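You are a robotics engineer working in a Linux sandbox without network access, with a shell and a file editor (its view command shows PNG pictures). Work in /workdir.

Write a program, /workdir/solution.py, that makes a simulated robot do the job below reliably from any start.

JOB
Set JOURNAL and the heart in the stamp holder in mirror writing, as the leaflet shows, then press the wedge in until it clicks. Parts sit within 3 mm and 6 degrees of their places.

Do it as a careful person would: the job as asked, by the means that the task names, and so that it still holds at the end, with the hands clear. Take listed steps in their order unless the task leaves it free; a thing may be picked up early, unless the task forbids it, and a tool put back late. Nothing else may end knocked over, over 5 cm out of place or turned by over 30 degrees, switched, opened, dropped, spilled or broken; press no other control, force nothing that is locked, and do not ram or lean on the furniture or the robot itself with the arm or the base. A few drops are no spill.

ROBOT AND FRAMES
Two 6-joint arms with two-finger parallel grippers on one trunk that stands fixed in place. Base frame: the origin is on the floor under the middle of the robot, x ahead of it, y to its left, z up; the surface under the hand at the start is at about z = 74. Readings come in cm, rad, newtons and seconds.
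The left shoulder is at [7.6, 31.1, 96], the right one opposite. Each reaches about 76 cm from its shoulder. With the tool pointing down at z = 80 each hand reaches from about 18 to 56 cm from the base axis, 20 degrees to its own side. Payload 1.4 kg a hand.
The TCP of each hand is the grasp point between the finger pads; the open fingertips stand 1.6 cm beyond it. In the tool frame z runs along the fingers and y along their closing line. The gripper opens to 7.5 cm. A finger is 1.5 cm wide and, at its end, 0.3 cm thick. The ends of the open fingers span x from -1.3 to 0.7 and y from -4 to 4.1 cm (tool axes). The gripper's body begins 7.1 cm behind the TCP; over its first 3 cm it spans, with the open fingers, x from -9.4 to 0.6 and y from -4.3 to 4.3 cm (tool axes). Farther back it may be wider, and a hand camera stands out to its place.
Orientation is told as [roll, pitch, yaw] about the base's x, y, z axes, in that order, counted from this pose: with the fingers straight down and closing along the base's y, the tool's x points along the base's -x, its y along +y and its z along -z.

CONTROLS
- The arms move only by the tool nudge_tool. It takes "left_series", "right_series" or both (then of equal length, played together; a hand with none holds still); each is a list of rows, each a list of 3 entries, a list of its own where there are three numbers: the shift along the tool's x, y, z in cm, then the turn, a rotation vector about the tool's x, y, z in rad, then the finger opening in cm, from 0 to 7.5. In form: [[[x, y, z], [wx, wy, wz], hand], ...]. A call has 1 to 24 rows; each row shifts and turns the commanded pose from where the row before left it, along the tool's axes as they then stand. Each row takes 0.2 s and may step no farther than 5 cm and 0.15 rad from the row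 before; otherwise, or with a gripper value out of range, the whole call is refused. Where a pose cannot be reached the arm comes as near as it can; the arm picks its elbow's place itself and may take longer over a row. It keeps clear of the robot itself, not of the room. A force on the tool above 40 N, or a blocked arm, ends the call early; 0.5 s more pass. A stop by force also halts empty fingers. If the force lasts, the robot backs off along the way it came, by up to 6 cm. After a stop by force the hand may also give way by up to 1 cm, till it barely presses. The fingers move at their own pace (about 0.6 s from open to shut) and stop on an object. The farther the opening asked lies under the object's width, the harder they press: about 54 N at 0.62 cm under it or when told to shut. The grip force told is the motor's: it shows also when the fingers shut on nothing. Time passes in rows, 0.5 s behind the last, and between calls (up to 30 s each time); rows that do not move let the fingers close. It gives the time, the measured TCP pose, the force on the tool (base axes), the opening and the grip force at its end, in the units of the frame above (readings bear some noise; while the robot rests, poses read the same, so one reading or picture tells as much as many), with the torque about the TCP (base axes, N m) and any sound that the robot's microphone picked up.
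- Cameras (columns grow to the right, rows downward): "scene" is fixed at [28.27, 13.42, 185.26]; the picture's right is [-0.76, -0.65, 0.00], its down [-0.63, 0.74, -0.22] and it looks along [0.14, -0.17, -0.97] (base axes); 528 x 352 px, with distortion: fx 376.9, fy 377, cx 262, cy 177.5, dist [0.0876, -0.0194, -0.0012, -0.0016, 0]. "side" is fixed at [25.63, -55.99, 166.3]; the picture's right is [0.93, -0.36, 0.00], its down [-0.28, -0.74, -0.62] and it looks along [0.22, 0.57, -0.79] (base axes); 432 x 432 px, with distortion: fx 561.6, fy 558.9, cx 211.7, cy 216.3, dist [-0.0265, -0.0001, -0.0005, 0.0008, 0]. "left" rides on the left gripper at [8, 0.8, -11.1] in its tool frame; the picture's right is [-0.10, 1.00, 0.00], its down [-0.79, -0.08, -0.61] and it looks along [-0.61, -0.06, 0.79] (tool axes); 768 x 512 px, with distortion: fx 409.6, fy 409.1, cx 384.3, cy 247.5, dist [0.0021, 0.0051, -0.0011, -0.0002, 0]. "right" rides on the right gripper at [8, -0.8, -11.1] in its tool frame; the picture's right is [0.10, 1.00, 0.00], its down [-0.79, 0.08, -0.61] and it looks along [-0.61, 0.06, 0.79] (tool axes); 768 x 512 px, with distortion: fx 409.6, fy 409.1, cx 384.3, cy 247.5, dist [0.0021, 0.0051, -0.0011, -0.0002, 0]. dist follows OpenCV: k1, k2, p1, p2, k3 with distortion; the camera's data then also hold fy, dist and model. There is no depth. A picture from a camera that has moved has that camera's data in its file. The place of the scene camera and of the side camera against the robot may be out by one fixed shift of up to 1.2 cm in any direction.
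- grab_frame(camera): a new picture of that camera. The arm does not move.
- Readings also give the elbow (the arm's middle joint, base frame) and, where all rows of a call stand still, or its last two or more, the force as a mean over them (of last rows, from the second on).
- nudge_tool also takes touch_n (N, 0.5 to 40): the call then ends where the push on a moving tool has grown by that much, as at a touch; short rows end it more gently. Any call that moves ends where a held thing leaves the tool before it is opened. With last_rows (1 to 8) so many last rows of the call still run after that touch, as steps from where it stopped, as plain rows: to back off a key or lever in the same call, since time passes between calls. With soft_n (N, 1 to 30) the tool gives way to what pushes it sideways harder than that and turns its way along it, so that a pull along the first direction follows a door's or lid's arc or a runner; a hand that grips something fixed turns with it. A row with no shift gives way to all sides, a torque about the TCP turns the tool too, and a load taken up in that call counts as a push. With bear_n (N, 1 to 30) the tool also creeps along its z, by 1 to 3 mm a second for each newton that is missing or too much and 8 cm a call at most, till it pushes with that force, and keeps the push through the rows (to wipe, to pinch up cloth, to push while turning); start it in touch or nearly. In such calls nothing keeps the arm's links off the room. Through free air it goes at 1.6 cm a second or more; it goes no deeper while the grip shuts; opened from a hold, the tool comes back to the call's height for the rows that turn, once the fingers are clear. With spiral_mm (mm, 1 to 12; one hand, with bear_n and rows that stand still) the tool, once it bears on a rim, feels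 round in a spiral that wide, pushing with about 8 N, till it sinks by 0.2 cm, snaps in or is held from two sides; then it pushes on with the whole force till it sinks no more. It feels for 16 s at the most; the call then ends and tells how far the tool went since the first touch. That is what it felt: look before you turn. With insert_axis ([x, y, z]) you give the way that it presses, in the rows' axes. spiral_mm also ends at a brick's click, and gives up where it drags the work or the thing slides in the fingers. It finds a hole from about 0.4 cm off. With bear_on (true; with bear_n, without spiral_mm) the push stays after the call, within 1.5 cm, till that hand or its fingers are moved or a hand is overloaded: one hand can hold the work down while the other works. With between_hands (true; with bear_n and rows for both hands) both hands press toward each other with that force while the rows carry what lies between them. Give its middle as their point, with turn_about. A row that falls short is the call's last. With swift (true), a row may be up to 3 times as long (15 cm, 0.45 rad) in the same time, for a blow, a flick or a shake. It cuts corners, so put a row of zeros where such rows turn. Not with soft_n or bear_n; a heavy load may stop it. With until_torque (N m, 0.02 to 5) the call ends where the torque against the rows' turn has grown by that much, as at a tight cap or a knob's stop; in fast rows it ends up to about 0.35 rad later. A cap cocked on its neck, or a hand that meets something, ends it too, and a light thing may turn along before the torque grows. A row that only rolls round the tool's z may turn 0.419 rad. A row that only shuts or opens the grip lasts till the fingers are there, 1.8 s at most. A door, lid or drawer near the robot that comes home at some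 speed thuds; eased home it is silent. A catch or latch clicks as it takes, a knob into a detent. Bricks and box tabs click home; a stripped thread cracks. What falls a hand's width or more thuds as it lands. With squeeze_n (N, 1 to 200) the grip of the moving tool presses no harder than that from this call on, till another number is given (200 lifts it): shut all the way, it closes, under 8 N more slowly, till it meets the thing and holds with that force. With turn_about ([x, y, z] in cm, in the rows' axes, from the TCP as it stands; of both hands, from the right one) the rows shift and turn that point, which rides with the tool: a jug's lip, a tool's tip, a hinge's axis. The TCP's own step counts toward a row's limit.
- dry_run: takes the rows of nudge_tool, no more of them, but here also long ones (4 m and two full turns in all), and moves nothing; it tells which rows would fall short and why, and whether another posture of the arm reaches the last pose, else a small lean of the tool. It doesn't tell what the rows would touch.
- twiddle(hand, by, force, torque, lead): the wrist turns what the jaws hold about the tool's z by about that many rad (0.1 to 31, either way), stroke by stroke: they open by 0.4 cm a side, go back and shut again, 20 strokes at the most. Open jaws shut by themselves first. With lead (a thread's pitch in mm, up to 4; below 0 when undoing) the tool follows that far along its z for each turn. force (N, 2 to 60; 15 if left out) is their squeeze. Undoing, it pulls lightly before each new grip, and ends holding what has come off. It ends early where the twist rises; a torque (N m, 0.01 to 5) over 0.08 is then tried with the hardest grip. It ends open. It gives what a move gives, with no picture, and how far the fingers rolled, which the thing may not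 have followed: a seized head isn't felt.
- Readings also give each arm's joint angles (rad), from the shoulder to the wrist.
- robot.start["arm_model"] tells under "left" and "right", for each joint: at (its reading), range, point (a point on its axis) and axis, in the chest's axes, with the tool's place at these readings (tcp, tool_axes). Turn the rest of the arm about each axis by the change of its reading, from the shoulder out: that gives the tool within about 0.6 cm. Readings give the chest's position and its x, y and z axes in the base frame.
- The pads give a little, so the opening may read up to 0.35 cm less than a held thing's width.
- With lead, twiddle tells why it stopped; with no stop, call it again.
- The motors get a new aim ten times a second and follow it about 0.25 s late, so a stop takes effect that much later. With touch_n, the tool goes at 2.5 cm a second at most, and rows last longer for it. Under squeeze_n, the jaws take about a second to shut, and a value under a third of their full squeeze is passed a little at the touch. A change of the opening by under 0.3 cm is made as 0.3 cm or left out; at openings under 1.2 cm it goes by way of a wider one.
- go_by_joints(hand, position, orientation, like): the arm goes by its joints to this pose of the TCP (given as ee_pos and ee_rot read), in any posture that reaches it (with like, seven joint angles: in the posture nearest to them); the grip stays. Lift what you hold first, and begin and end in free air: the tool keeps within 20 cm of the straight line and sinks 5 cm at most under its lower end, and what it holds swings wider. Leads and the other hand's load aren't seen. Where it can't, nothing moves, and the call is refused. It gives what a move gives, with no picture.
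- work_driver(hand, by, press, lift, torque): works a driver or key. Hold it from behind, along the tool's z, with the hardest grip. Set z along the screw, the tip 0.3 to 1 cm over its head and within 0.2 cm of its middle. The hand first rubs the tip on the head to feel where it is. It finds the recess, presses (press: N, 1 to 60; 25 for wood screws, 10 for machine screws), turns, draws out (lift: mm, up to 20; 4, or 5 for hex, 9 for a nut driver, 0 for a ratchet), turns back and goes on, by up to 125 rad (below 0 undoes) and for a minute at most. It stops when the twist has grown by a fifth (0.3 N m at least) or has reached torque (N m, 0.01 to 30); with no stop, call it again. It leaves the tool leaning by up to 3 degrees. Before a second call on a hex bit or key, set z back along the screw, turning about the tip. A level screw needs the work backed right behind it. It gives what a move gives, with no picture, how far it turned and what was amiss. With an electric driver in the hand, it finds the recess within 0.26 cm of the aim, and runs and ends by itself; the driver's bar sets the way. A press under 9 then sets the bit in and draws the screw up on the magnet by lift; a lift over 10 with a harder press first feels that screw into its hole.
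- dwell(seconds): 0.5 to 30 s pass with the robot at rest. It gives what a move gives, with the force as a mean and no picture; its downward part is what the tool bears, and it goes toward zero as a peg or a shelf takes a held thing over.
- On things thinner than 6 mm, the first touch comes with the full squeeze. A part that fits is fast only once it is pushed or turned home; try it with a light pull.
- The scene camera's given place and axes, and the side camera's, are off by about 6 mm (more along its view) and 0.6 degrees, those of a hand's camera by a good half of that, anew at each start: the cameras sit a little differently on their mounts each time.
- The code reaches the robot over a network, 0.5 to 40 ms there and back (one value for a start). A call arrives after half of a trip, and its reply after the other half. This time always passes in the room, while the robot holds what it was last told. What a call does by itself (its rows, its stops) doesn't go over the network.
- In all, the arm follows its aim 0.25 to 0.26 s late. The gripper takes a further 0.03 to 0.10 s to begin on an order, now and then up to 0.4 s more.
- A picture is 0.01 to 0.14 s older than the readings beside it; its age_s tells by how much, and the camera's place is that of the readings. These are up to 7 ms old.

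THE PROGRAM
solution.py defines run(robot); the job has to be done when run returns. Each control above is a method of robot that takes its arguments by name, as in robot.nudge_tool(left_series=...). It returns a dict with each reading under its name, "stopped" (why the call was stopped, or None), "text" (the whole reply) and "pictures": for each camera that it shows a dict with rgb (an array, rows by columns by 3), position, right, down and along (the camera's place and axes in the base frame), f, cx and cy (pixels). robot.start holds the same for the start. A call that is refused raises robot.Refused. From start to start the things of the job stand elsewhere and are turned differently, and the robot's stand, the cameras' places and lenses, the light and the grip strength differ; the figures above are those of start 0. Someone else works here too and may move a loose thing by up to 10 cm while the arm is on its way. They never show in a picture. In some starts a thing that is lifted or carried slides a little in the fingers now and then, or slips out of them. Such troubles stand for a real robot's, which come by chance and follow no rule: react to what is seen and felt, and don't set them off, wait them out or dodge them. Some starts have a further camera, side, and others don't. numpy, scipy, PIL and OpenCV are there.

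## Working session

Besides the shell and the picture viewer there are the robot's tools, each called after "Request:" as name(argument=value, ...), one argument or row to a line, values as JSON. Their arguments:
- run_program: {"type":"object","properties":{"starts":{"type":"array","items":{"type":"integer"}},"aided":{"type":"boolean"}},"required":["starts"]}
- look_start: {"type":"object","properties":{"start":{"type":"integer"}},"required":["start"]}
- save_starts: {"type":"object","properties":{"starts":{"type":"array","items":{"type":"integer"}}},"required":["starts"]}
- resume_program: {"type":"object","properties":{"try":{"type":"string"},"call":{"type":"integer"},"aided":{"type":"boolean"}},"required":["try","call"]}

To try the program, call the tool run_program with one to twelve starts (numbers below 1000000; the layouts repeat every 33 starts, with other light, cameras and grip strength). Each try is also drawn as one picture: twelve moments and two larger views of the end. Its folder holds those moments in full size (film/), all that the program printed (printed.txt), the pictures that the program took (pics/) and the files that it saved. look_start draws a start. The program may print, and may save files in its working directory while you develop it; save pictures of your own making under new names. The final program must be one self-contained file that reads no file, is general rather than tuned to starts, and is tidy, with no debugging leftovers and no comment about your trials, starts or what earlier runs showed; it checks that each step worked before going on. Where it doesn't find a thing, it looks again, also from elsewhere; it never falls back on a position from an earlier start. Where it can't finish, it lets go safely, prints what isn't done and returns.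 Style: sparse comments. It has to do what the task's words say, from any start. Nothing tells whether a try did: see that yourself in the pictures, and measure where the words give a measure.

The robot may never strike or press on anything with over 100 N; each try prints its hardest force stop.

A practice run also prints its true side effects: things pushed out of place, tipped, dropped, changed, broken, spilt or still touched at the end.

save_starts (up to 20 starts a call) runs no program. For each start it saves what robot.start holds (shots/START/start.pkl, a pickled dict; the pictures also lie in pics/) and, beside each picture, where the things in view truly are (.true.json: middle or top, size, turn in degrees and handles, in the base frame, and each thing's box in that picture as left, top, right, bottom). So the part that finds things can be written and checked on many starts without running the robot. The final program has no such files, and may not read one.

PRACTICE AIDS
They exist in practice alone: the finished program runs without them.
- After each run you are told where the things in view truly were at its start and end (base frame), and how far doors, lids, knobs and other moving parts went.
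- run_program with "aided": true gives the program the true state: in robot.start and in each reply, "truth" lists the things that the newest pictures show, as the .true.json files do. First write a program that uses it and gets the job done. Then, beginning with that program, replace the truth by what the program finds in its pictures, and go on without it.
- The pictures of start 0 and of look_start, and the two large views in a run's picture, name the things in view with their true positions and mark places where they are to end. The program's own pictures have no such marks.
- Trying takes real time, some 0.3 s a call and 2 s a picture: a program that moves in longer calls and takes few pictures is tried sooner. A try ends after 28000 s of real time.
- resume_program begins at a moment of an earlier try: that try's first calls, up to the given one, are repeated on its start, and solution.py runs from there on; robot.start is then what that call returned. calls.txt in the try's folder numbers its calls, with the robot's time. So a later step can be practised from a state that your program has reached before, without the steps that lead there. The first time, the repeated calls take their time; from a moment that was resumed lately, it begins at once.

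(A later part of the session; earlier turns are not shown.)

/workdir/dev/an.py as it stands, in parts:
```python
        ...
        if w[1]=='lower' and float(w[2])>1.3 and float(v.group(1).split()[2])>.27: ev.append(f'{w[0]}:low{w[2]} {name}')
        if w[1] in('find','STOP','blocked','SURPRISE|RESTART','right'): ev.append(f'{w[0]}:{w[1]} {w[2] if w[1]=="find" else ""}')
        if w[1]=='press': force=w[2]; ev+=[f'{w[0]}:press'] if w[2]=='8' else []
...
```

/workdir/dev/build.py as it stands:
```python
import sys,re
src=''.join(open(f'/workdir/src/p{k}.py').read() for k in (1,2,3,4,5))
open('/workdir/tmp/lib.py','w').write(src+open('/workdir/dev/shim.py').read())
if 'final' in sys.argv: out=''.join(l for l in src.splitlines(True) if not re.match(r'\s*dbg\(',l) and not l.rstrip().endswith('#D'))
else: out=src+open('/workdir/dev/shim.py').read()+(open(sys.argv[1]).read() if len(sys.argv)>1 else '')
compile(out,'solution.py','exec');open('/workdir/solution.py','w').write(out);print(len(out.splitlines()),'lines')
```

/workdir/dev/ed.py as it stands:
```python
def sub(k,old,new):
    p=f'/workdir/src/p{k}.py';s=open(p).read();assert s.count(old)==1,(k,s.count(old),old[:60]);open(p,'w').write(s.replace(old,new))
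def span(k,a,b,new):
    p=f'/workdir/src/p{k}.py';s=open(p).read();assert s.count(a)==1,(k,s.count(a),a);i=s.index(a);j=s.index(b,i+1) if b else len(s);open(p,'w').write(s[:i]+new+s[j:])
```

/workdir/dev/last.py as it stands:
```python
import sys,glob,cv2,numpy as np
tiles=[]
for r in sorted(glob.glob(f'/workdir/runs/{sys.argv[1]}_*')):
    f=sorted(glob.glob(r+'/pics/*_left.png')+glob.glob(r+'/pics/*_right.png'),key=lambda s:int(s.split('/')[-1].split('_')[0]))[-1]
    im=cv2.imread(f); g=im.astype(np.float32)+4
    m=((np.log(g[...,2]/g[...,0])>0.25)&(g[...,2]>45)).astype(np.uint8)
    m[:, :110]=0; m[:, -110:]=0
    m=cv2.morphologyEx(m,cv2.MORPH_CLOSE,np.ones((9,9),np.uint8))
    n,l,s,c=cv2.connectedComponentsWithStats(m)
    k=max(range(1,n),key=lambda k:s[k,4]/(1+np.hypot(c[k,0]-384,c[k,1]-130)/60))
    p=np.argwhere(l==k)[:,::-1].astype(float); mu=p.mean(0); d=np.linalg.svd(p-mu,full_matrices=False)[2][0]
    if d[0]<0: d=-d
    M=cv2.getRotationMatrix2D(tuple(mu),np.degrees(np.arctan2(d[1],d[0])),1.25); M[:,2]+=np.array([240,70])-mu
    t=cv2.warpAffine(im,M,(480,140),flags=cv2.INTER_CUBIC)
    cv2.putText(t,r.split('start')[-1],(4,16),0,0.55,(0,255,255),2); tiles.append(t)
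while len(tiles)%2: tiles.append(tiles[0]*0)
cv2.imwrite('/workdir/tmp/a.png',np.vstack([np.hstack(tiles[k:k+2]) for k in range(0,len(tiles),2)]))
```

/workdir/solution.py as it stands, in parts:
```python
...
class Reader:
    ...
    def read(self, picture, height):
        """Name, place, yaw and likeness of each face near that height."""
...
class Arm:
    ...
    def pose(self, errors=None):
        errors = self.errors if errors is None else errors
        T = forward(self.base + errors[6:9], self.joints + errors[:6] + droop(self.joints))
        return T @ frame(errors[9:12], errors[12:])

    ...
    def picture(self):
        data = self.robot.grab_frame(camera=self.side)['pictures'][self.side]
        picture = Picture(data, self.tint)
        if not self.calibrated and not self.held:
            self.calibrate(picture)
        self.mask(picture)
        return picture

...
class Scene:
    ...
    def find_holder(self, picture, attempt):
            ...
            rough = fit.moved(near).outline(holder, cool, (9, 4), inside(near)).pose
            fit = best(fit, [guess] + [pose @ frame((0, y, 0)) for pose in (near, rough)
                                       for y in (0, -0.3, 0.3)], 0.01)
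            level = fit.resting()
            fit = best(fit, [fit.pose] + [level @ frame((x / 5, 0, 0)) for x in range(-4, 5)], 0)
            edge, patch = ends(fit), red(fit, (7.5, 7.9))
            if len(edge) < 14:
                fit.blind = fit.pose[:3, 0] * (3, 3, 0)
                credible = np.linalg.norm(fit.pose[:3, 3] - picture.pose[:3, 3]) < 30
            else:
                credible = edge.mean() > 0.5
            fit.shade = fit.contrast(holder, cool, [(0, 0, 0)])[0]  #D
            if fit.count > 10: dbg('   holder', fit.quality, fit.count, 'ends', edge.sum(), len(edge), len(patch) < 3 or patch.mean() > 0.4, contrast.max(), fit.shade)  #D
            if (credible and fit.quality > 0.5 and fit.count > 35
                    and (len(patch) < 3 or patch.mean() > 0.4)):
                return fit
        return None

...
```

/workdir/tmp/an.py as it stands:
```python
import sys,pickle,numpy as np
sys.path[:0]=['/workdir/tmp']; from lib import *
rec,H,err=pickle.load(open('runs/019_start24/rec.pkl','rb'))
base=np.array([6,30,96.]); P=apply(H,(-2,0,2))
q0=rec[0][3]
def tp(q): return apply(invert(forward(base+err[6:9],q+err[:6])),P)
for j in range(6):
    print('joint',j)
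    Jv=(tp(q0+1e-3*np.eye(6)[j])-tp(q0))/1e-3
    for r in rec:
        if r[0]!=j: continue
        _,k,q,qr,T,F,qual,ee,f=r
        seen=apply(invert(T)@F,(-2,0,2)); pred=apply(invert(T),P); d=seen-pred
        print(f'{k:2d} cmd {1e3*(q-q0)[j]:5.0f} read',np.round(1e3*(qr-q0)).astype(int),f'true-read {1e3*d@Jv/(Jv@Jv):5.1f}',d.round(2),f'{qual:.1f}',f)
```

Request:
run_program(
  starts=[171,177,178,179,180,181,182,183,184,185,186,187],
  aided=true,
)

```text
start 171: the program ran to its end; ended at 443 s after 287 calls; force stops 0; side effects: none; picture: runs/049_start171/film.png
truly, at the start (base frame, cm): stamp holder middle [62.4, -7.7, 75.0], turned 57.0 degrees; letter j block middle [49.2, 7.1, 75.6], turned -101.0 degrees; letter o block middle [43.3, 8.3, 75.6], turned -101.0 degrees; letter u block middle [57.2, -26.5, 75.6], turned -83.0 degrees; letter r block middle [63.1, -25.7, 75.6], turned -83.0 degrees; letter n block middle [44.4, 13.7, 75.6], turned -101.0 degrees; letter a block middle [51.4, 17.9, 75.6], turned -101.0 degrees; letter l block middle [45.5, 19.1, 75.6], turned -101.0 degrees; heart block middle [57.9, -32.0, 75.6], turned -83.0 degrees; locking wedge middle [58.6, -37.4, 75.5], turned -83.0 degrees; grey type tray middle [47.3, 13.1, 74.4], turned -101.0 degrees; letter e block middle [50.3, 12.5, 75.6], turned -101.0 degrees
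truly, at the end (base frame, cm): stamp holder middle [30.5, -0.8, 75.0], turned -90.0 degrees; letter j block middle [30.5, -7.2, 76.2], turned -90.0 degrees; letter o block middle [30.5, -5.7, 76.2], turned -90.0 degrees; letter u block middle [30.4, -4.1, 76.2], turned -90.0 degrees; letter r block middle [30.4, -2.4, 76.2], turned -90.0 degrees; letter n block middle [30.4, -0.8, 76.2], turned -90.0 degrees; letter a block middle [30.4, 0.8, 76.2], turned -90.0 degrees; letter l block middle [30.4, 2.3, 76.2], turned -90.0 degrees; heart block middle [30.4, 3.8, 76.2], turned -90.0 degrees; locking wedge middle [30.4, 5.5, 76.1], turned -88.0 degrees; white type tray middle [60.9, -31.6, 74.4], turned -83.0 degrees; letter t block middle [64.6, -36.6, 75.6], turned -83.0 degrees
done
calls 288 real 420

start 177: the program ran to its end; ended at 530 s after 350 calls; force stops 0; side effects: none; picture: runs/049_start177/film.png
truly, at the start (base frame, cm): stamp holder middle [52.5, 11.9, 75.0], turned 2.0 degrees; letter j block middle [43.8, 24.1, 75.6], turned -129.0 degrees; letter o block middle [39.2, 27.9, 75.6], turned -129.0 degrees; letter u block middle [47.8, -6.5, 75.6], turned -69.0 degrees; letter r block middle [53.4, -4.4, 75.6], turned -69.0 degrees; letter n block middle [42.7, 32.1, 75.6], turned -129.0 degrees; letter a block middle [50.8, 32.6, 75.6], turned -129.0 degrees; letter l block middle [46.2, 36.4, 75.6], turned -129.0 degrees; heart block middle [49.7, -11.6, 75.6], turned -69.0 degrees; locking wedge middle [51.7, -16.8, 75.5], turned -69.0 degrees; grey type tray middle [45.0, 30.2, 74.4], turned -129.0 degrees; letter e block middle [47.3, 28.3, 75.6], turned -129.0 degrees; letter t block middle [57.3, -14.6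, 75.6], turned -69.0 degrees; white type tray middle [52.5, -10.6, 74.4], turned -69.0 degrees
truly, at the end (base frame, cm): stamp holder middle [30.4, -0.1, 75.0], turned -90.0 degrees; letter j block middle [30.4, -6.5, 76.2], turned -90.0 degrees; letter o block middle [30.4, -5.0, 76.2], turned -90.0 degrees; letter u block middle [30.4, -3.4, 76.2], turned -90.0 degrees; letter r block middle [30.4, -1.7, 76.2], turned -90.0 degrees; letter n block middle [30.4, -0.1, 76.2], turned -90.0 degrees; letter a block middle [30.4, 1.5, 76.2], turned -90.0 degrees; letter l block middle [30.4, 3.0, 76.2], turned -90.0 degrees; heart block middle [30.4, 4.5, 76.2], turned -90.0 degrees; locking wedge middle [30.4, 6.2, 76.1], turned 90.0 degrees; grey type tray middle [45.0, 30.2, 74.4], turned -129.0 degrees; letter e block middle [47.3, 28.3, 75.6], turned -129.0 degrees
done
calls 351 real 498

start 178: the program ran to its end; ended at 533 s after 338 calls; force stops 0; side effects: none; picture: runs/049_start178/film.png
truly, at the start (base frame, cm): stamp holder middle [63.8, 0.1, 75.0], turned -134.0 degrees; letter j block middle [60.9, 23.7, 75.6], turned -65.0 degrees; letter o block middle [55.5, 21.2, 75.6], turned -65.0 degrees; letter u block middle [44.3, -19.7, 75.6], turned -64.0 degrees; letter r block middle [49.6, -17.0, 75.6], turned -64.0 degrees; letter n block middle [53.1, 26.2, 75.6], turned -65.0 degrees; letter a block middle [56.2, 33.7, 75.6], turned -65.0 degrees; letter l block middle [50.8, 31.2, 75.6], turned -65.0 degrees; heart block middle [46.7, -24.6, 75.6], turned -64.0 degrees; locking wedge middle [49.1, -29.6, 75.5], turned -64.0 degrees; white type tray middle [49.4, -23.3, 74.4], turned -64.0 degrees; letter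 s block middle [52.1, -22.0, 75.6], turned -64.0 degrees; letter t block middle [54.5, -26.9, 75.6], turned -64.0 degrees; grey type tray middle [55.8, 27.4, 74.4], turned -65.0 degrees; letter e block middle [58.6, 28.7, 75.6], turned -65.0 degrees
truly, at the end (base frame, cm): stamp holder middle [31.2, -0.8, 75.0], turned -89.0 degrees; letter j block middle [31.3, -7.2, 76.2], turned -89.0 degrees; letter o block middle [31.3, -5.7, 76.2], turned -89.0 degrees; letter u block middle [31.3, -4.0, 76.2], turned -89.0 degrees; letter r block middle [31.2, -2.4, 76.2], turned -89.0 degrees; letter n block middle [31.2, -0.7, 76.2], turned -89.0 degrees; letter a block middle [31.2, 0.9, 76.2], turned -89.0 degrees; letter l block middle [31.1, 2.4, 76.2], turned -89.0 degrees; heart block middle [31.1, 3.9, 76.2], turned -89.0 degrees; locking wedge middle [31.1, 5.4, 76.1], turned 91.0 degrees; white type tray middle [49.4, -23.3, 74.4], turned -64.0 degrees; letter t block middle [54.5, -26.9, 75.6], turned -64.0 degrees; letter s block middle [52.1, -22.0, 75.6], turned -64.0 degrees; grey type tray middle [55.8, 27.4, 74.4], turned -65.0 degrees; letter e block middle [58.6, 28.7, 75.6], turned -65.0 degrees
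done
calls 339 real 478

start 179: the program ran to its end; ended at 542 s after 351 calls; force stops 0; side effects: none; picture: runs/049_start179/film.png
truly, at the start (base frame, cm): stamp holder middle [42.0, 14.6, 75.0], turned 64.0 degrees; letter j block middle [66.0, 9.5, 75.6], turned -74.0 degrees; letter o block middle [60.2, 7.8, 75.6], turned -74.0 degrees; letter u block middle [41.0, -18.4, 75.6], turned -72.0 degrees; letter r block middle [46.7, -16.6, 75.6], turned -72.0 degrees; letter n block middle [58.6, 13.1, 75.6], turned -74.0 degrees; letter a block middle [62.8, 20.1, 75.6], turned -74.0 degrees; letter l block middle [57.1, 18.4, 75.6], turned -74.0 degrees; heart block middle [42.6, -23.6, 75.6], turned -72.0 degrees; locking wedge middle [44.3, -28.9, 75.5], turned -72.0 degrees; white type tray middle [45.5, -22.7, 74.4], turned -72.0 degrees; letter s block middle [48.4, -21.8, 75.6], turned -72.0 degrees; grey type tray middle [61.5, 14.0, 74.4], turned -74.0 degrees; letter e block middle [64.4, 14.8, 75.6], turned -74.0 degrees; letter t block middle [50.0, -27.0, 75.6], turned -72.0 degrees
truly, at the end (base frame, cm): stamp holder middle [31.0, -0.8, 75.0], turned -89.0 degrees; letter j block middle [31.1, -7.2, 76.2], turned -89.0 degrees; letter o block middle [31.1, -5.7, 76.2], turned -89.0 degrees; letter u block middle [31.1, -4.1, 76.2], turned -89.0 degrees; letter r block middle [31.1, -2.4, 76.2], turned -89.0 degrees; letter n block middle [31.0, -0.8, 76.2], turned -89.0 degrees; letter a block middle [31.0, 0.9, 76.2], turned -89.0 degrees; letter l block middle [31.0, 2.4, 76.2], turned -89.0 degrees; heart block middle [30.9, 3.8, 76.2], turned -89.0 degrees; locking wedge middle [30.9, 5.4, 76.1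], turned 90.0 degrees; letter t block middle [50.0, -27.0, 75.6], turned -72.0 degrees; white type tray middle [45.5, -22.7, 74.4], turned -72.0 degrees; letter s block middle [48.4, -21.8, 75.6], turned -72.0 degrees
done
calls 352 real 495

start 180: the program ran to its end; ended at 554 s after 346 calls; force stops 0; side effects: none; picture: runs/049_start180/film.png
truly, at the start (base frame, cm): stamp holder middle [44.9, -4.8, 75.0], turned 108.0 degrees; letter j block middle [63.7, 9.0, 75.6], turned -91.0 degrees; letter o block middle [57.7, 9.1, 75.6], turned -91.0 degrees; letter u block middle [43.2, -23.8, 75.6], turned -72.0 degrees; letter r block middle [49.0, -22.0, 75.6], turned -72.0 degrees; letter n block middle [57.8, 14.6, 75.6], turned -91.0 degrees; letter a block middle [63.9, 20.0, 75.6], turned -91.0 degrees; letter l block middle [57.9, 20.1, 75.6], turned -91.0 degrees; heart block middle [44.9, -29.1, 75.6], turned -72.0 degrees; locking wedge middle [46.6, -34.3, 75.5], turned -72.0 degrees; white type tray middle [47.8, -28.1, 74.4], turned -72.0 degrees; letter t block middle [52.3, -32.5, 75.6], turned -72.0 degrees; letter s block middle [50.6, -27.2, 75.6], turned -72.0 degrees
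truly, at the end (base frame, cm): stamp holder middle [31.2, -0.3, 75.0], turned -91.0 degrees; letter j block middle [31.0, -6.7, 76.2], turned -91.0 degrees; letter o block middle [31.1, -5.2, 76.2], turned -91.0 degrees; letter u block middle [31.1, -3.5, 76.2], turned -91.0 degrees; letter r block middle [31.1, -1.9, 76.2], turned -91.0 degrees; letter n block middle [31.2, -0.3, 76.2], turned -91.0 degrees; letter a block middle [31.2, 1.4, 76.2], turned -91.0 degrees; letter l block middle [31.2, 2.9, 76.2], turned -91.0 degrees; heart block middle [31.3, 4.3, 76.2], turned -91.0 degrees; locking wedge middle [31.3, 6.0, 76.1], turned 89.0 degrees; white type tray middle [47.8, -28.1, 74.4], turned -72.0 degrees; letter t block middle [52.3, -32.5, 75.6], turned -72.0 degrees; letter s block middle [50.6, -27.2, 75.6], turned -72.0 degrees
done
calls 347 real 487

start 181: the program ran to its end; ended at 436 s after 287 calls; force stops 0; side effects: none; picture: runs/049_start181/film.png
truly, at the start (base frame, cm): stamp holder middle [48.0, -6.3, 75.0], turned 97.0 degrees; letter j block middle [42.7, 10.9, 75.6], turned -113.0 degrees; letter o block middle [37.2, 13.3, 75.6], turned -113.0 degrees; letter u block middle [49.2, -26.0, 75.6], turned -100.0 degrees; letter r block middle [55.1, -27.1, 75.6], turned -100.0 degrees; letter n block middle [39.4, 18.3, 75.6], turned -113.0 degrees; letter a block middle [47.1, 21.0, 75.6], turned -113.0 degrees; letter l block middle [41.6, 23.4, 75.6], turned -113.0 degrees; heart block middle [48.2, -31.4, 75.6], turned -100.0 degrees; locking wedge middle [47.3, -36.9, 75.5], turned -100.0 degrees; grey type tray middle [42.1, 17.1, 74.4], turned -113.0 degrees; letter t block middle [53.2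, -37.9, 75.6], turned -100.0 degrees; letter e block middle [44.9, 15.9, 75.6], turned -113.0 degrees; white type tray middle [51.2, -32.0, 74.4], turned -100.0 degrees; letter s block middle [54.1, -32.5, 75.6], turned -100.0 degrees
truly, at the end (base frame, cm): stamp holder middle [29.9, -4.1, 75.0], turned -92.0 degrees; letter j block middle [29.8, -10.5, 76.2], turned -91.0 degrees; letter o block middle [29.8, -9.0, 76.2], turned -91.0 degrees; letter u block middle [29.9, -7.4, 76.2], turned -91.0 degrees; letter r block middle [29.9, -5.7, 76.2], turned -91.0 degrees; letter n block middle [29.9, -4.1, 76.2], turned -91.0 degrees; letter a block middle [30.0, -2.5, 76.2], turned -91.0 degrees; letter l block middle [30.0, -1.0, 76.2], turned -91.0 degrees; heart block middle [30.1, 0.6, 76.2], turned -92.0 degrees; locking wedge middle [30.1, 2.1, 76.1], turned 88.0 degrees; letter t block middle [53.2, -37.9, 75.6], turned -100.0 degrees; white type tray middle [51.2, -32.0, 74.4], turned -100.0 degrees; letter s block middle [54.1, -32.5, 75.6], turned -100.0 degrees; grey type tray middle [42.1, 17.1, 74.4], turned -113.0 degrees; letter e block middle [44.9, 15.9, 75.6], turned -113.0 degrees
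the holder slipped out of the fingers
done
calls 288 real 406

start 182: the program ran to its end; ended at 423 s after 274 calls; force stops 0; side effects: none; picture: runs/049_start182/film.png
truly, at the start (base frame, cm): stamp holder middle [44.9, 0.1, 75.0], turned 33.0 degrees; letter j block middle [50.3, 16.0, 75.6], turned -119.0 degrees; letter o block middle [45.1, 18.9, 75.6], turned -119.0 degrees; letter u block middle [35.8, -24.0, 75.6], turned -62.0 degrees; letter r block middle [41.1, -21.2, 75.6], turned -62.0 degrees; letter n block middle [47.7, 23.7, 75.6], turned -119.0 degrees; letter a block middle [55.7, 25.5, 75.6], turned -119.0 degrees; letter l block middle [50.4, 28.5, 75.6], turned -119.0 degrees; heart block middle [38.4, -28.9, 75.6], turned -62.0 degrees; locking wedge middle [41.0, -33.7, 75.5], turned -62.0 degrees; letter s block middle [43.7, -26.1, 75.6], turned -62.0 degrees; white type tray middle [41.1, -27.5, 74.4], turned -62.0 degrees; letter t block middle [46.3, -30.9, 75.6], turned -62.0 degrees; grey type tray middle [50.4, 22.2, 74.4], turned -119.0 degrees; letter e block middle [53.0, 20.8, 75.6], turned -119.0 degrees
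truly, at the end (base frame, cm): stamp holder middle [30.9, -1.1, 75.0], turned -89.0 degrees; letter j block middle [31.0, -7.4, 76.2], turned -89.0 degrees; letter o block middle [31.0, -5.9, 76.2], turned -89.0 degrees; letter u block middle [30.9, -4.3, 76.2], turned -89.0 degrees; letter r block middle [30.9, -2.7, 76.2], turned -89.0 degrees; letter n block middle [30.9, -1.0, 76.2], turned -89.0 degrees; letter a block middle [30.8, 0.6, 76.2], turned -89.0 degrees; letter l block middle [30.8, 2.1, 76.2], turned -89.0 degrees; heart block middle [30.7, 3.6, 76.2], turned -89.0 degrees; locking wedge middle [30.7, 5.1, 76.1], turned 91.0 degrees; white type tray middle [41.1, -27.5, 74.4], turned -62.0 degrees; letter t block middle [46.3, -30.9, 75.6], turned -62.0 degrees; letter s block middle [43.7, -26.1, 75.6], turned -62.0 degrees; grey type tray middle [50.4, 22.2, 74.4], turned -119.0 degrees; letter e block middle [53.0, 20.8, 75.6], turned -119.0 degrees
done
calls 275 real 386

start 183: the program ran to its end; ended at 520 s after 339 calls; force stops 0; side effects: none; picture: runs/049_start183/film.png
truly, at the start (base frame, cm): stamp holder middle [52.8, 1.1, 75.0], turned -24.0 degrees; letter j block middle [38.4, 17.6, 75.6], turned -130.0 degrees; letter o block middle [33.7, 21.5, 75.6], turned -130.0 degrees; letter u block middle [50.9, -23.9, 75.6], turned -57.0 degrees; letter r block middle [56.0, -20.7, 75.6], turned -57.0 degrees; letter n block middle [37.3, 25.7, 75.6], turned -130.0 degrees; letter a block middle [45.4, 26.1, 75.6], turned -130.0 degrees; letter l block middle [40.8, 29.9, 75.6], turned -130.0 degrees; heart block middle [53.9, -28.5, 75.6], turned -57.0 degrees; locking wedge middle [56.9,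 -33.2, 75.5], turned -57.0 degrees; letter e block middle [41.9, 21.8, 75.6], turned -130.0 degrees; grey type tray middle [39.6, 23.8, 74.4], turned -130.0 degrees; white type tray middle [56.5, -26.9, 74.4], turned -57.0 degrees
truly, at the end (base frame, cm): stamp holder middle [29.9, -0.7, 75.0], turned -91.0 degrees; letter j block middle [29.8, -7.1, 76.2], turned -91.0 degrees; letter o block middle [29.9, -5.6, 76.2], turned -91.0 degrees; letter u block middle [29.9, -4.0, 76.2], turned -91.0 degrees; letter r block middle [29.9, -2.4, 76.2], turned -91.0 degrees; letter n block middle [29.9, -0.7, 76.2], turned -91.0 degrees; letter a block middle [30.0, 0.9, 76.2], turned -91.0 degrees; letter l block middle [30.0, 2.4, 76.2], turned -91.0 degrees; heart block middle [30.0, 3.9, 76.2], turned -91.0 degrees; locking wedge middle [30.0, 5.5, 76.1], turned 91.0 degrees; grey type tray middle [39.6, 23.8, 74.4], turned -130.0 degrees; letter e block middle [41.9, 21.8, 75.6], turned -130.0 degrees; white type tray middle [56.5, -26.9, 74.4], turned -57.0 degrees
done
calls 340 real 472

start 184: the program ran to its end; ended at 505 s after 331 calls; force stops 0; side effects: none; picture: runs/049_start184/film.png
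truly, at the start (base frame, cm): stamp holder middle [55.6, -2.4, 75.0], turned -167.0 degrees; letter j block middle [52.9, 14.0, 75.6], turned -68.0 degrees; letter o block middle [47.3, 11.8, 75.6], turned -68.0 degrees; letter u block middle [55.9, -18.2, 75.6], turned -97.0 degrees; letter r block middle [61.8, -18.9, 75.6], turned -97.0 degrees; letter n block middle [45.3, 16.9, 75.6], turned -68.0 degrees; letter a block middle [48.8, 24.2, 75.6], turned -68.0 degrees; letter l block middle [43.3, 22.0, 75.6], turned -68.0 degrees; heart block middle [55.2, -23.6, 75.6], turned -97.0 degrees; locking wedge middle [54.6, -29.1, 75.5], turned -97.0 degrees; white type tray middle [58.2, -24.0, 74.4], turned -97.0 degrees; letter s block middle [61.2, -24.3, 75.6], turned -97.0 degrees; letter t block middle [60.6, -29.8, 75.6], turned -97.0 degrees; grey type tray middle [48.1, 18.0, 74.4], turned -68.0 degrees; letter e block middle [50.9, 19.1, 75.6], turned -68.0 degrees
truly, at the end (base frame, cm): stamp holder middle [31.1, -1.2, 75.0], turned -89.0 degrees; letter j block middle [31.1, -7.6, 76.2], turned -89.0 degrees; letter o block middle [31.1, -6.1, 76.2], turned -89.0 degrees; letter u block middle [31.1, -4.4, 76.2], turned -89.0 degrees; letter r block middle [31.1, -2.8, 76.2], turned -89.0 degrees; letter n block middle [31.0, -1.2, 76.2], turned -89.0 degrees; letter a block middle [31.0, 0.5, 76.2], turned -89.0 degrees; letter l block middle [31.0, 2.0, 76.2], turned -89.0 degrees; heart block middle [31.0, 3.5, 76.2], turned -89.0 degrees; locking wedge middle [31.0, 5.1, 76.1], turned 91.0 degrees; grey type tray middle [48.1, 18.0, 74.4], turned -68.0 degrees; letter e block middle [50.9, 19.1, 75.6], turned -68.0 degrees; letter t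 block middle [60.6, -29.8, 75.6], turned -97.0 degrees; white type tray middle [58.2, -24.0, 74.4], turned -97.0 degrees
done
calls 332 real 468

start 185: the program ran to its end; ended at 464 s after 294 calls; force stops 0; side effects: none; picture: runs/049_start185/film.png
truly, at the start (base frame, cm): stamp holder middle [57.5, 2.6, 75.0], turned -148.0 degrees; letter j block middle [57.9, 18.5, 75.6], turned -116.0 degrees; letter o block middle [52.5, 21.1, 75.6], turned -116.0 degrees; letter u block middle [49.7, -20.4, 75.6], turned -99.0 degrees; letter r block middle [55.6, -21.4, 75.6], turned -99.0 degrees; letter n block middle [54.9, 26.1, 75.6], turned -116.0 degrees; letter a block middle [62.7, 28.4, 75.6], turned -116.0 degrees; letter l block middle [57.3, 31.0, 75.6], turned -116.0 degrees; heart block middle [48.8, -25.9, 75.6], turned -99.0 degrees; locking wedge middle [48.0, -31.3, 75.5], turned -99.0 degrees; letter t block middle [53.9, -32.2, 75.6], turned -99.0 degrees; white type tray middle [51.8, -26.3, 74.4], turned -99.0 degrees; letter s block middle [54.8, -26.8, 75.6], turned -99.0 degrees
truly, at the end (base frame, cm): stamp holder middle [31.1, -1.6, 75.0], turned -89.0 degrees; letter j block middle [31.2, -8.0, 76.2], turned -89.0 degrees; letter o block middle [31.2, -6.5, 76.2], turned -89.0 degrees; letter u block middle [31.1, -4.9, 76.2], turned -89.0 degrees; letter r block middle [31.1, -3.3, 76.2], turned -89.0 degrees; letter n block middle [31.0, -1.6, 76.2], turned -89.0 degrees; letter a block middle [31.0, 0.0, 76.2], turned -89.0 degrees; letter l block middle [31.0, 1.5, 76.2], turned -89.0 degrees; heart block middle [30.9, 3.0, 76.2], turned -89.0 degrees; locking wedge middle [30.9, 4.6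, 76.1], turned 90.0 degrees; letter t block middle [53.9, -32.2, 75.6], turned -99.0 degrees; white type tray middle [51.8, -26.3, 74.4], turned -99.0 degrees; letter s block middle [54.8, -26.8, 75.6], turned -99.0 degrees; grey type tray middle [57.6, 24.8, 74.4], turned -116.0 degrees
done
calls 295 real 423

start 186: the program ran to its end; ended at 479 s after 315 calls; force stops 0; side effects: none; picture: runs/049_start186/film.png
truly, at the start (base frame, cm): stamp holder middle [57.1, -0.3, 75.0], turned 59.0 degrees; letter j block middle [58.4, 19.7, 75.6], turned -101.0 degrees; letter o block middle [52.5, 20.8, 75.6], turned -101.0 degrees; letter u block middle [48.6, -18.5, 75.6], turned -124.0 degrees; letter r block middle [53.6, -21.8, 75.6], turned -124.0 degrees; letter n block middle [53.5, 26.2, 75.6], turned -101.0 degrees; letter a block middle [60.5, 30.5, 75.6], turned -101.0 degrees; letter l block middle [54.6, 31.6, 75.6], turned -101.0 degrees; heart block middle [45.6, -23.1, 75.6], turned -124.0 degrees; locking wedge middle [42.6, -27.7, 75.5], turned -124.0 degrees; letter t block middle [47.5, -31.0, 75.6], turned -124.0 degrees; letter s block middle [50.6, -26.4, 75.6], turned -124.0 degrees; white type tray middle [48.1, -24.8, 74.4], turned -124.0 degrees; grey type tray middle [56.5, 25.7, 74.4], turned -101.0 degrees
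truly, at the end (base frame, cm): stamp holder middle [30.8, -0.7, 75.0], turned -91.0 degrees; letter j block middle [30.7, -7.1, 76.2], turned -91.0 degrees; letter o block middle [30.8, -5.7, 76.2], turned -91.0 degrees; letter u block middle [30.8, -4.0, 76.2], turned -91.0 degrees; letter r block middle [30.8, -2.4, 76.2], turned -91.0 degrees; letter n block middle [30.8, -0.7, 76.2], turned -91.0 degrees; letter a block middle [30.8, 0.9, 76.2], turned -91.0 degrees; letter l block middle [30.8, 2.4, 76.2], turned -91.0 degrees; heart block middle [30.8, 3.9, 76.2], turned -91.0 degrees; locking wedge middle [30.9, 5.5, 76.1], turned -90.0 degrees; letter t block middle [47.5, -31.0, 75.6], turned -124.0 degrees; white type tray middle [48.1, -24.8, 74.4], turned -124.0 degrees; letter s block middle [50.6, -26.4, 75.6], turned -124.0 degrees; grey type tray middle [56.5, 25.7, 74.4], turned -101.0 degrees
done
calls 316 real 461

start 187: the program ran to its end; ended at 484 s after 308 calls; force stops 0; side effects: none; picture: runs/049_start187/film.png
truly, at the start (base frame, cm): stamp holder middle [51.4, -0.1, 75.0], turned 130.0 degrees; letter j block middle [53.5, 15.6, 75.6], turned -87.0 degrees; letter o block middle [47.5, 15.3, 75.6], turned -87.0 degrees; letter u block middle [50.7, -16.2, 75.6], turned -81.0 degrees; letter r block middle [56.6, -15.2, 75.6], turned -81.0 degrees; letter n block middle [47.3, 20.8, 75.6], turned -87.0 degrees; letter a block middle [53.0, 26.6, 75.6], turned -87.0 degrees; letter l block middle [47.0, 26.3, 75.6], turned -87.0 degrees; heart block middle [51.6, -21.6, 75.6], turned -81.0 degrees; locking wedge middle [52.5, -27.1, 75.5], turned -81.0 degrees; grey type tray middle [50.3,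 20.9, 74.4], turned -87.0 degrees; letter e block middle [53.3, 21.1, 75.6], turned -87.0 degrees
truly, at the end (base frame, cm): stamp holder middle [29.6, -0.9, 75.0], turned -91.0 degrees; letter j block middle [29.5, -7.3, 76.2], turned -91.0 degrees; letter o block middle [29.5, -5.8, 76.2], turned -91.0 degrees; letter u block middle [29.5, -4.2, 76.2], turned -91.0 degrees; letter r block middle [29.6, -2.5, 76.2], turned -91.0 degrees; letter n block middle [29.6, -0.9, 76.2], turned -91.0 degrees; letter a block middle [29.6, 0.7, 76.2], turned -91.0 degrees; letter l block middle [29.7, 2.2, 76.2], turned -91.0 degrees; heart block middle [29.7, 3.7, 76.2], turned -91.0 degrees; locking wedge middle [29.7, 5.3, 76.1], turned 88.0 degrees; grey type tray middle [50.3, 20.9, 74.4], turned -87.0 degrees; letter e block middle [53.3, 21.1, 75.6], turned -87.0 degrees; letter t block middle [58.4, -26.1, 75.6], turned -81.0 degrees; white type tray middle [54.6, -21.2, 74.4], turned -81.0 degrees
done
calls 309 real 441
```

```bash
cd /workdir && sed -i "s/'SURPRISE|RESTART'/'SURPRISE','RESTART'/" dev/an.py && python dev/an.py 049; python dev/rel.py 049 | head -5 | tail -3; python dev/last.py 049
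```

```text
049_start171 12 picks 16 N 69:find J 95:find O 174:low1.60 N 279:press
049_start177 18 picks 16 N 64:find J 76:repick O 78:repick O 113:find O 212:find N 252:find A 290:find L 342:press
049_start178 16 picks 16 N 18:find holder 24:find holder 31:find holder 37:find holder 39:repick holder 94:find J 109:repick O 111:repick O 146:find O 215:find N 330:press
049_start179 15 picks 24 N 19:find holder 26:find holder 85:find J 341:press
049_start180 17 picks 12 N 74:find J 99:repick O 101:repick O 124:find O 148:find U 171:find R 260:down0.32 339:press
049_start181 13 picks 24 N 24:STOP  24:find holder 70:find J 96:find O 153:repick N 155:repick N 277:press
049_start182 10 picks 24 N 53:find J 79:find O 106:find U 131:find R 159:find N 186:find A 264:press
049_start183 15 picks 24 N 18:find holder 57:find J 83:find O 316:low1.60 wedge 329:press
049_start184 15 picks 16 N 31:repick holder 33:find holder 38:repick holder 91:find J 114:find O 216:find N 323:press
049_start185 12 picks 24 N 55:find J 80:find O 169:find N 271:low1.60 wedge 284:press
049_start186 15 picks 16 N 87:find J 111:find O 136:repick R 195:find N 234:find A 307:press
049_start187 13 picks 24 N 84:find J 108:find O 244:find L 268:SURPRISE  298:press
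est [-0.02 -0.    0.04  0.1   0.15  0.23  0.32  0.36  0.44]
true [-0.12 -0.07 -0.05 -0.02  0.01  0.06  0.22  0.28  0.3 ]
tips [1.1  1.14 1.29 1.35 1.42 1.49 1.56 1.65 1.66]
```

```bash
cd /workdir && grep -v -e like runs/049_start178/dbg.txt | cut -c1-130 | sed -n '2,50p'; echo; grep -v -e like runs/049_start179/dbg.txt | cut -c1-130 | sed -n '8,32p'
```

```text
  5  look left O0.9 A1.0 N0.9 E0.8 L1.0 J1.0  w [0. 0. 0.]
  7  look left O0.8 N0.9 A0.9 J0.8 E0.9  w [-0.02 -0.   -0.  ]
  9  look left O0.9 N0.9 A0.8 L0.9 E0.8 J0.8  w [ 0.02 -0.02  0.02]
 12    wedge 2.57 [ 50.82 -29.25  74.56]
 12  look right he1.0 R0.9 U0.9 T0.7 S0.9 we0.8  w [-0. -0. -0.]
 14    wedge 2.43 [ 48.05 -29.16  73.98]
 14  look right he0.8 R0.8 T0.8 S0.9 we0.8  w [-0.01  0.   -0.02]
 16    wedge 2.75 [ 48.08 -28.71  74.19]
 16  look right he0.9 R0.9 U0.9 T0.6 S0.9 we0.8  w [0.01 0.03 0.02]
 18 find holder [21.55  7.81]
 20  look left   w [0. 0. 0.]
 22  look left   w [0. 0. 0.]
 24  look left   w [0. 0. 0.]
 24 find holder [21.93 -9.62]
 27  look right   w [0. 0. 0.]
 29  look right   w [0. 0. 0.]
 31  look right   w [0. 0. 0.]
 31 find holder [64.36  1.61]
 34    holder 0.71 331 ends 34 42 True 58.03 74.15
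 34  look left ho0.7  w [ 0.  0. -0.]
 34 PICK holder right [63.71 -1.15 74.  ] -2.38 tilt 0.74 span 3.64 at [ 0.75 -0.    2.12]
 37    holder 0.42 338 ends 33 46 False 52.00 75.08
 37    holder 0.45 311 ends 30 37 True 56.42 57.48
 37  look right   w [0. 0. 0.]
 37 find holder [63.71 -1.15]
 39    holder 0.70 331 ends 34 44 True 37.71 60.82
 39  look right ho0.7  w [ 0. -0. -0.]
 39 PICK holder right [63.46 -0.33 74.  ] -2.37 tilt 0.74 span 3.64 at [ 0.75 -0.    2.12]
 41    holder 0.50 312 ends 40 40 True 76.91 77.07
 41    holder 0.50 312 ends 40 40 True 75.87 77.25
 41  look right ho0.5  w [0.   0.01 0.01]
 44  at grip [ 0.1  -0.07 -0.11]
 45  shut 3.53 [ 0.05 -0.08 -0.05]
 46   hand holder 0.51 261 [-0.02 -0.02  0.03  0.    0.01  0.  ]
 46  look right   w [0. 0. 0.]
 46 PUT holder [30.5  2.  74. ] -1.57
 48   hand holder 0.45 262 [-0.05  0.03  0.05 -0.01  0.   -0.  ]
 48  look right   w [0. 0. 0.]
 50   down [ 0.04 -0.03  0.23]
 54    holder 0.64 309 ends 40 40 True 72.75 72.14
 54  look right ho0.6  w [0. 0. 0.]
 54 PICK J left [60.53 23.31 74.4 ] -1.14 tilt 0.35 span 1.20 at [-0.   -0.44  2.71]
 57  look left A1.0 E0.9 J0.9  w [-0.   -0.01  0.01]
 61  at grip [-0.13 -0.11 -0.04]
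 62  shut 1.10 [-0.07 -0.17 -0.04]
 63   hand J 0.65 31 [-0.07  0.04 -0.05  0.    0.   -0.  ]
 63  look left O1.0 N1.0 A1.0 E1.0  w [-0.    0.01  0.02]
 63 PUT J [43. 10. 74.] -1.57
 65   hand J 0.81 32 [ 0.05 -0.03 -0.02 -0.    0.03 -0.  ]

 15  look right he1.0 R0.8 T0.8 U0.7 S0.9 we1.0  w [-0.   -0.04 -0.01]
 17    wedge 2.89 [ 44.22 -29.83  74.31]
 17  look right he0.9 U1.0 R0.9 S0.9 T0.9 we1.0  w [-0.01 -0.01 -0.01]
 19 find holder [ 19.52 -35.99]
 22  look right   w [0. 0. 0.]
 24  look right   w [0. 0. 0.]
 26  look right   w [0. 0. 0.]
 26 find holder [43.7  13.82]
 30  look left N0.9 L0.7 J0.9  w [-0. -0. -0.]
 32    holder 0.82 243 ends 17 17 True 69.67 71.80
 32  look left ho0.8 O0.9 L0.8  w [-0.    0.02 -0.01]
 32 PICK holder left [41.81 14.62 74.  ] 1.12 tilt 0.00 span 3.64 at [-0.1   0.    2.45]
 34    holder 0.81 256 ends 23 23 True 75.57 75.73
 34  look left ho0.8 N0.9 E1.0  w [-0.    0.02 -0.  ]
 37  at grip [ 0.05  0.06 -0.05]
 38  shut 3.53 [ 0.04  0.02 -0.07]
 39   hand holder 0.62 250 [ 0.07 -0.   -0.02 -0.    0.01  0.  ]
 39  look left N0.9  w [-0.01 -0.   -0.01]
 39 PUT holder [30.5  2.  74. ] -1.57
 42   hand holder 0.63 250 [ 0.    0.01 -0.   -0.01  0.   -0.  ]
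 42  look left   w [0. 0. 0.]
 43   down [-0.07  0.03  0.07]
 47    holder 0.84 257 ends 23 23 True 75.52 75.37
 47  look left ho0.8  w [0.   0.   0.02]
 47 PICK J left [65.64  9.48 74.4 ] -1.29 tilt 0.74 span 1.20 at [-0.   -0.75  2.47]
```

View /workdir/tmp/a.png

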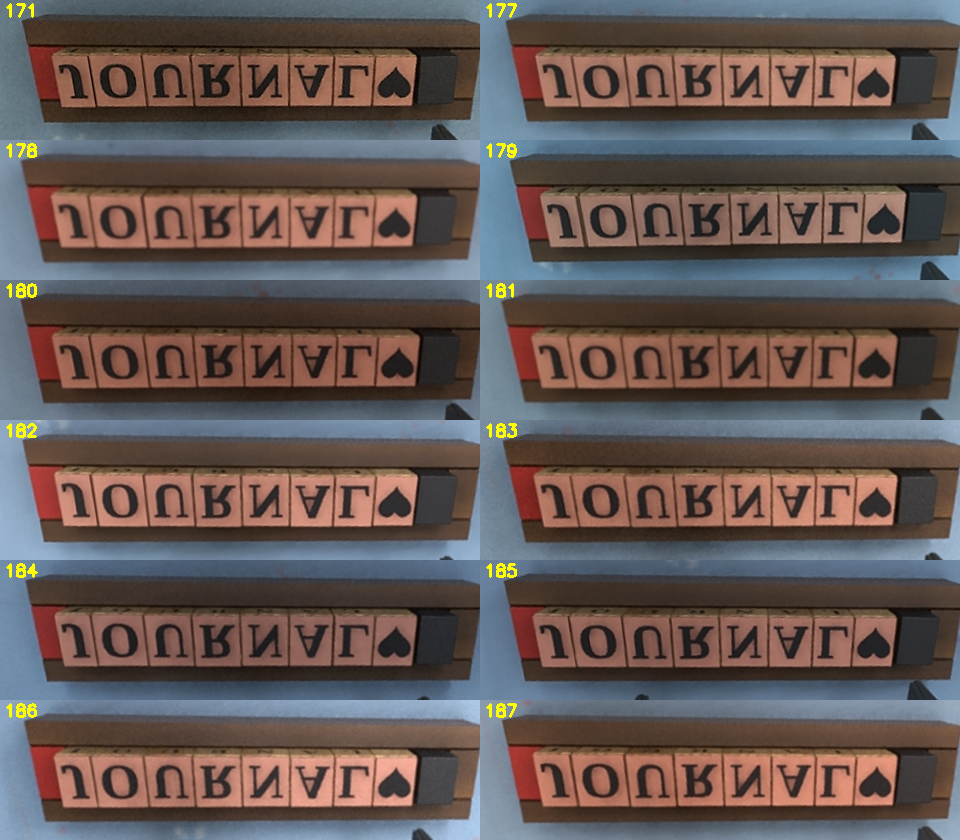

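```bash
cd /workdir && grep -H '    holder ' runs/03[3-6]_*/dbg.txt runs/04[3469]_*/dbg.txt | sed 's/: */ /' | awk '$4<0.53 && $8>=14 && $7/$8>0.7 && $9=="True" {print substr($1,6,13), $2,$4,$5,$7,$8,$10,$11}' | sort -k3,3n | head -40
```

```text
049_start178/ 37 0.45 311 30 37 56.42 57.48
035_start118/ 18 0.49 260 19 23 75.63 76.47
036_start118/ 18 0.49 268 20 23 75.82 76.74
036_start90/d 322 0.50 201 20 23 71.85 72.10
043_start81/d 21 0.50 254 22 23 75.45 75.90
044_start159/ 30 0.50 307 40 40 70.16 79.07
044_start159/ 30 0.50 307 40 40 76.36 79.07
049_start178/ 41 0.50 312 40 40 75.87 77.25
049_start178/ 41 0.50 312 40 40 76.91 77.07
043_start145/ 22 0.51 303 36 36 77.61 78.25
044_start163/ 253 0.51 170 15 16 37.59 38.37
049_start180/ 287 0.51 216 16 22 71.26 73.43
034_start106/ 30 0.52 298 30 31 78.45 78.80
```

```bash
cd /workdir && cat > tmp/e5.py <<'E'
import sys; sys.path[:0]=['/workdir/dev']
from ed import *
sub(4,'''                credible = np.linalg.norm(fit.pose[:3, 3] - picture.pose[:3, 3]) < 30
            else:
                credible = edge.mean() > 0.5
''','''                close = np.linalg.norm(fit.pose[:3, 3] - picture.pose[:3, 3]) < 30
                credible = close and fit.quality > 0.5
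            else:
                credible = edge.mean() > 0.5 and fit.quality > (0.43 if edge.mean() > 0.9 else 0.5)
''')
sub(4,'''            if (credible and fit.quality > 0.5 and fit.count > 35
                    and (len(patch) < 3 or patch.mean() > 0.4)):
''','''            if credible and fit.count > 35 and (len(patch) < 3 or patch.mean() > 0.4):
''')
E
python tmp/e5.py && python dev/build.py final && cp solution.py tmp/solution_050.py && echo long: $(awk 'length>100' solution.py | wc -l) && grep -n -e dbg -e '#D' -e 'open(' -e pickle -e truth -e 'self.note =' solution.py; grep -nE '^\s*# |  # ' solution.py; python - <<'E'
import ast,re
s=open('/workdir/solution.py').read(); t=ast.parse(s)
names=[n.name for n in ast.walk(t) if isinstance(n,(ast.FunctionDef,ast.ClassDef))]
print('unused:',[n for n in names if len(re.findall(r'\b'+n+r'\b',s))<2])
E
diff <(cat tmp/src_044/p*.py) <(cat src/p*.py) | grep -c '^[<>]'; md5sum solution.py
```

```text
1733 lines
long: 0
20:# The holder's red end is at its +x. Blocks stand in it with their axes along its axes.
28:# The mirrored faces from above, in the order of WIDTHS, 0.08 cm a cell.
82:# Outline of a finger in the tool frame, y from its inner face.
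207:        # Its pose in the base frame; its actual and its due pose in the holder's.
1019:        # The jaws let it shift in their plane and swing about their closing line.
1425:        # The jaws centre the thing and square it; along them it stays where it was.
1462:        # A thing that has slid down in the fingers meets the table sooner.
1597:            # From here the end of the holder on the camera's side is in the picture.
1614:                # It comes down beside the line and moves up to it, so it cannot catch on the heart.
1635:            # On its narrow foot it tips over if it is let go under strain.
1676:            # A wedge that leans on the holder's end cannot go in, so it is stood up.
1693:            # The push has to go through the wedge's narrow foot, or the wedge tips.
unused: ['run']
74
eec63b1497bfbd686f2733916f631441  solution.py
```

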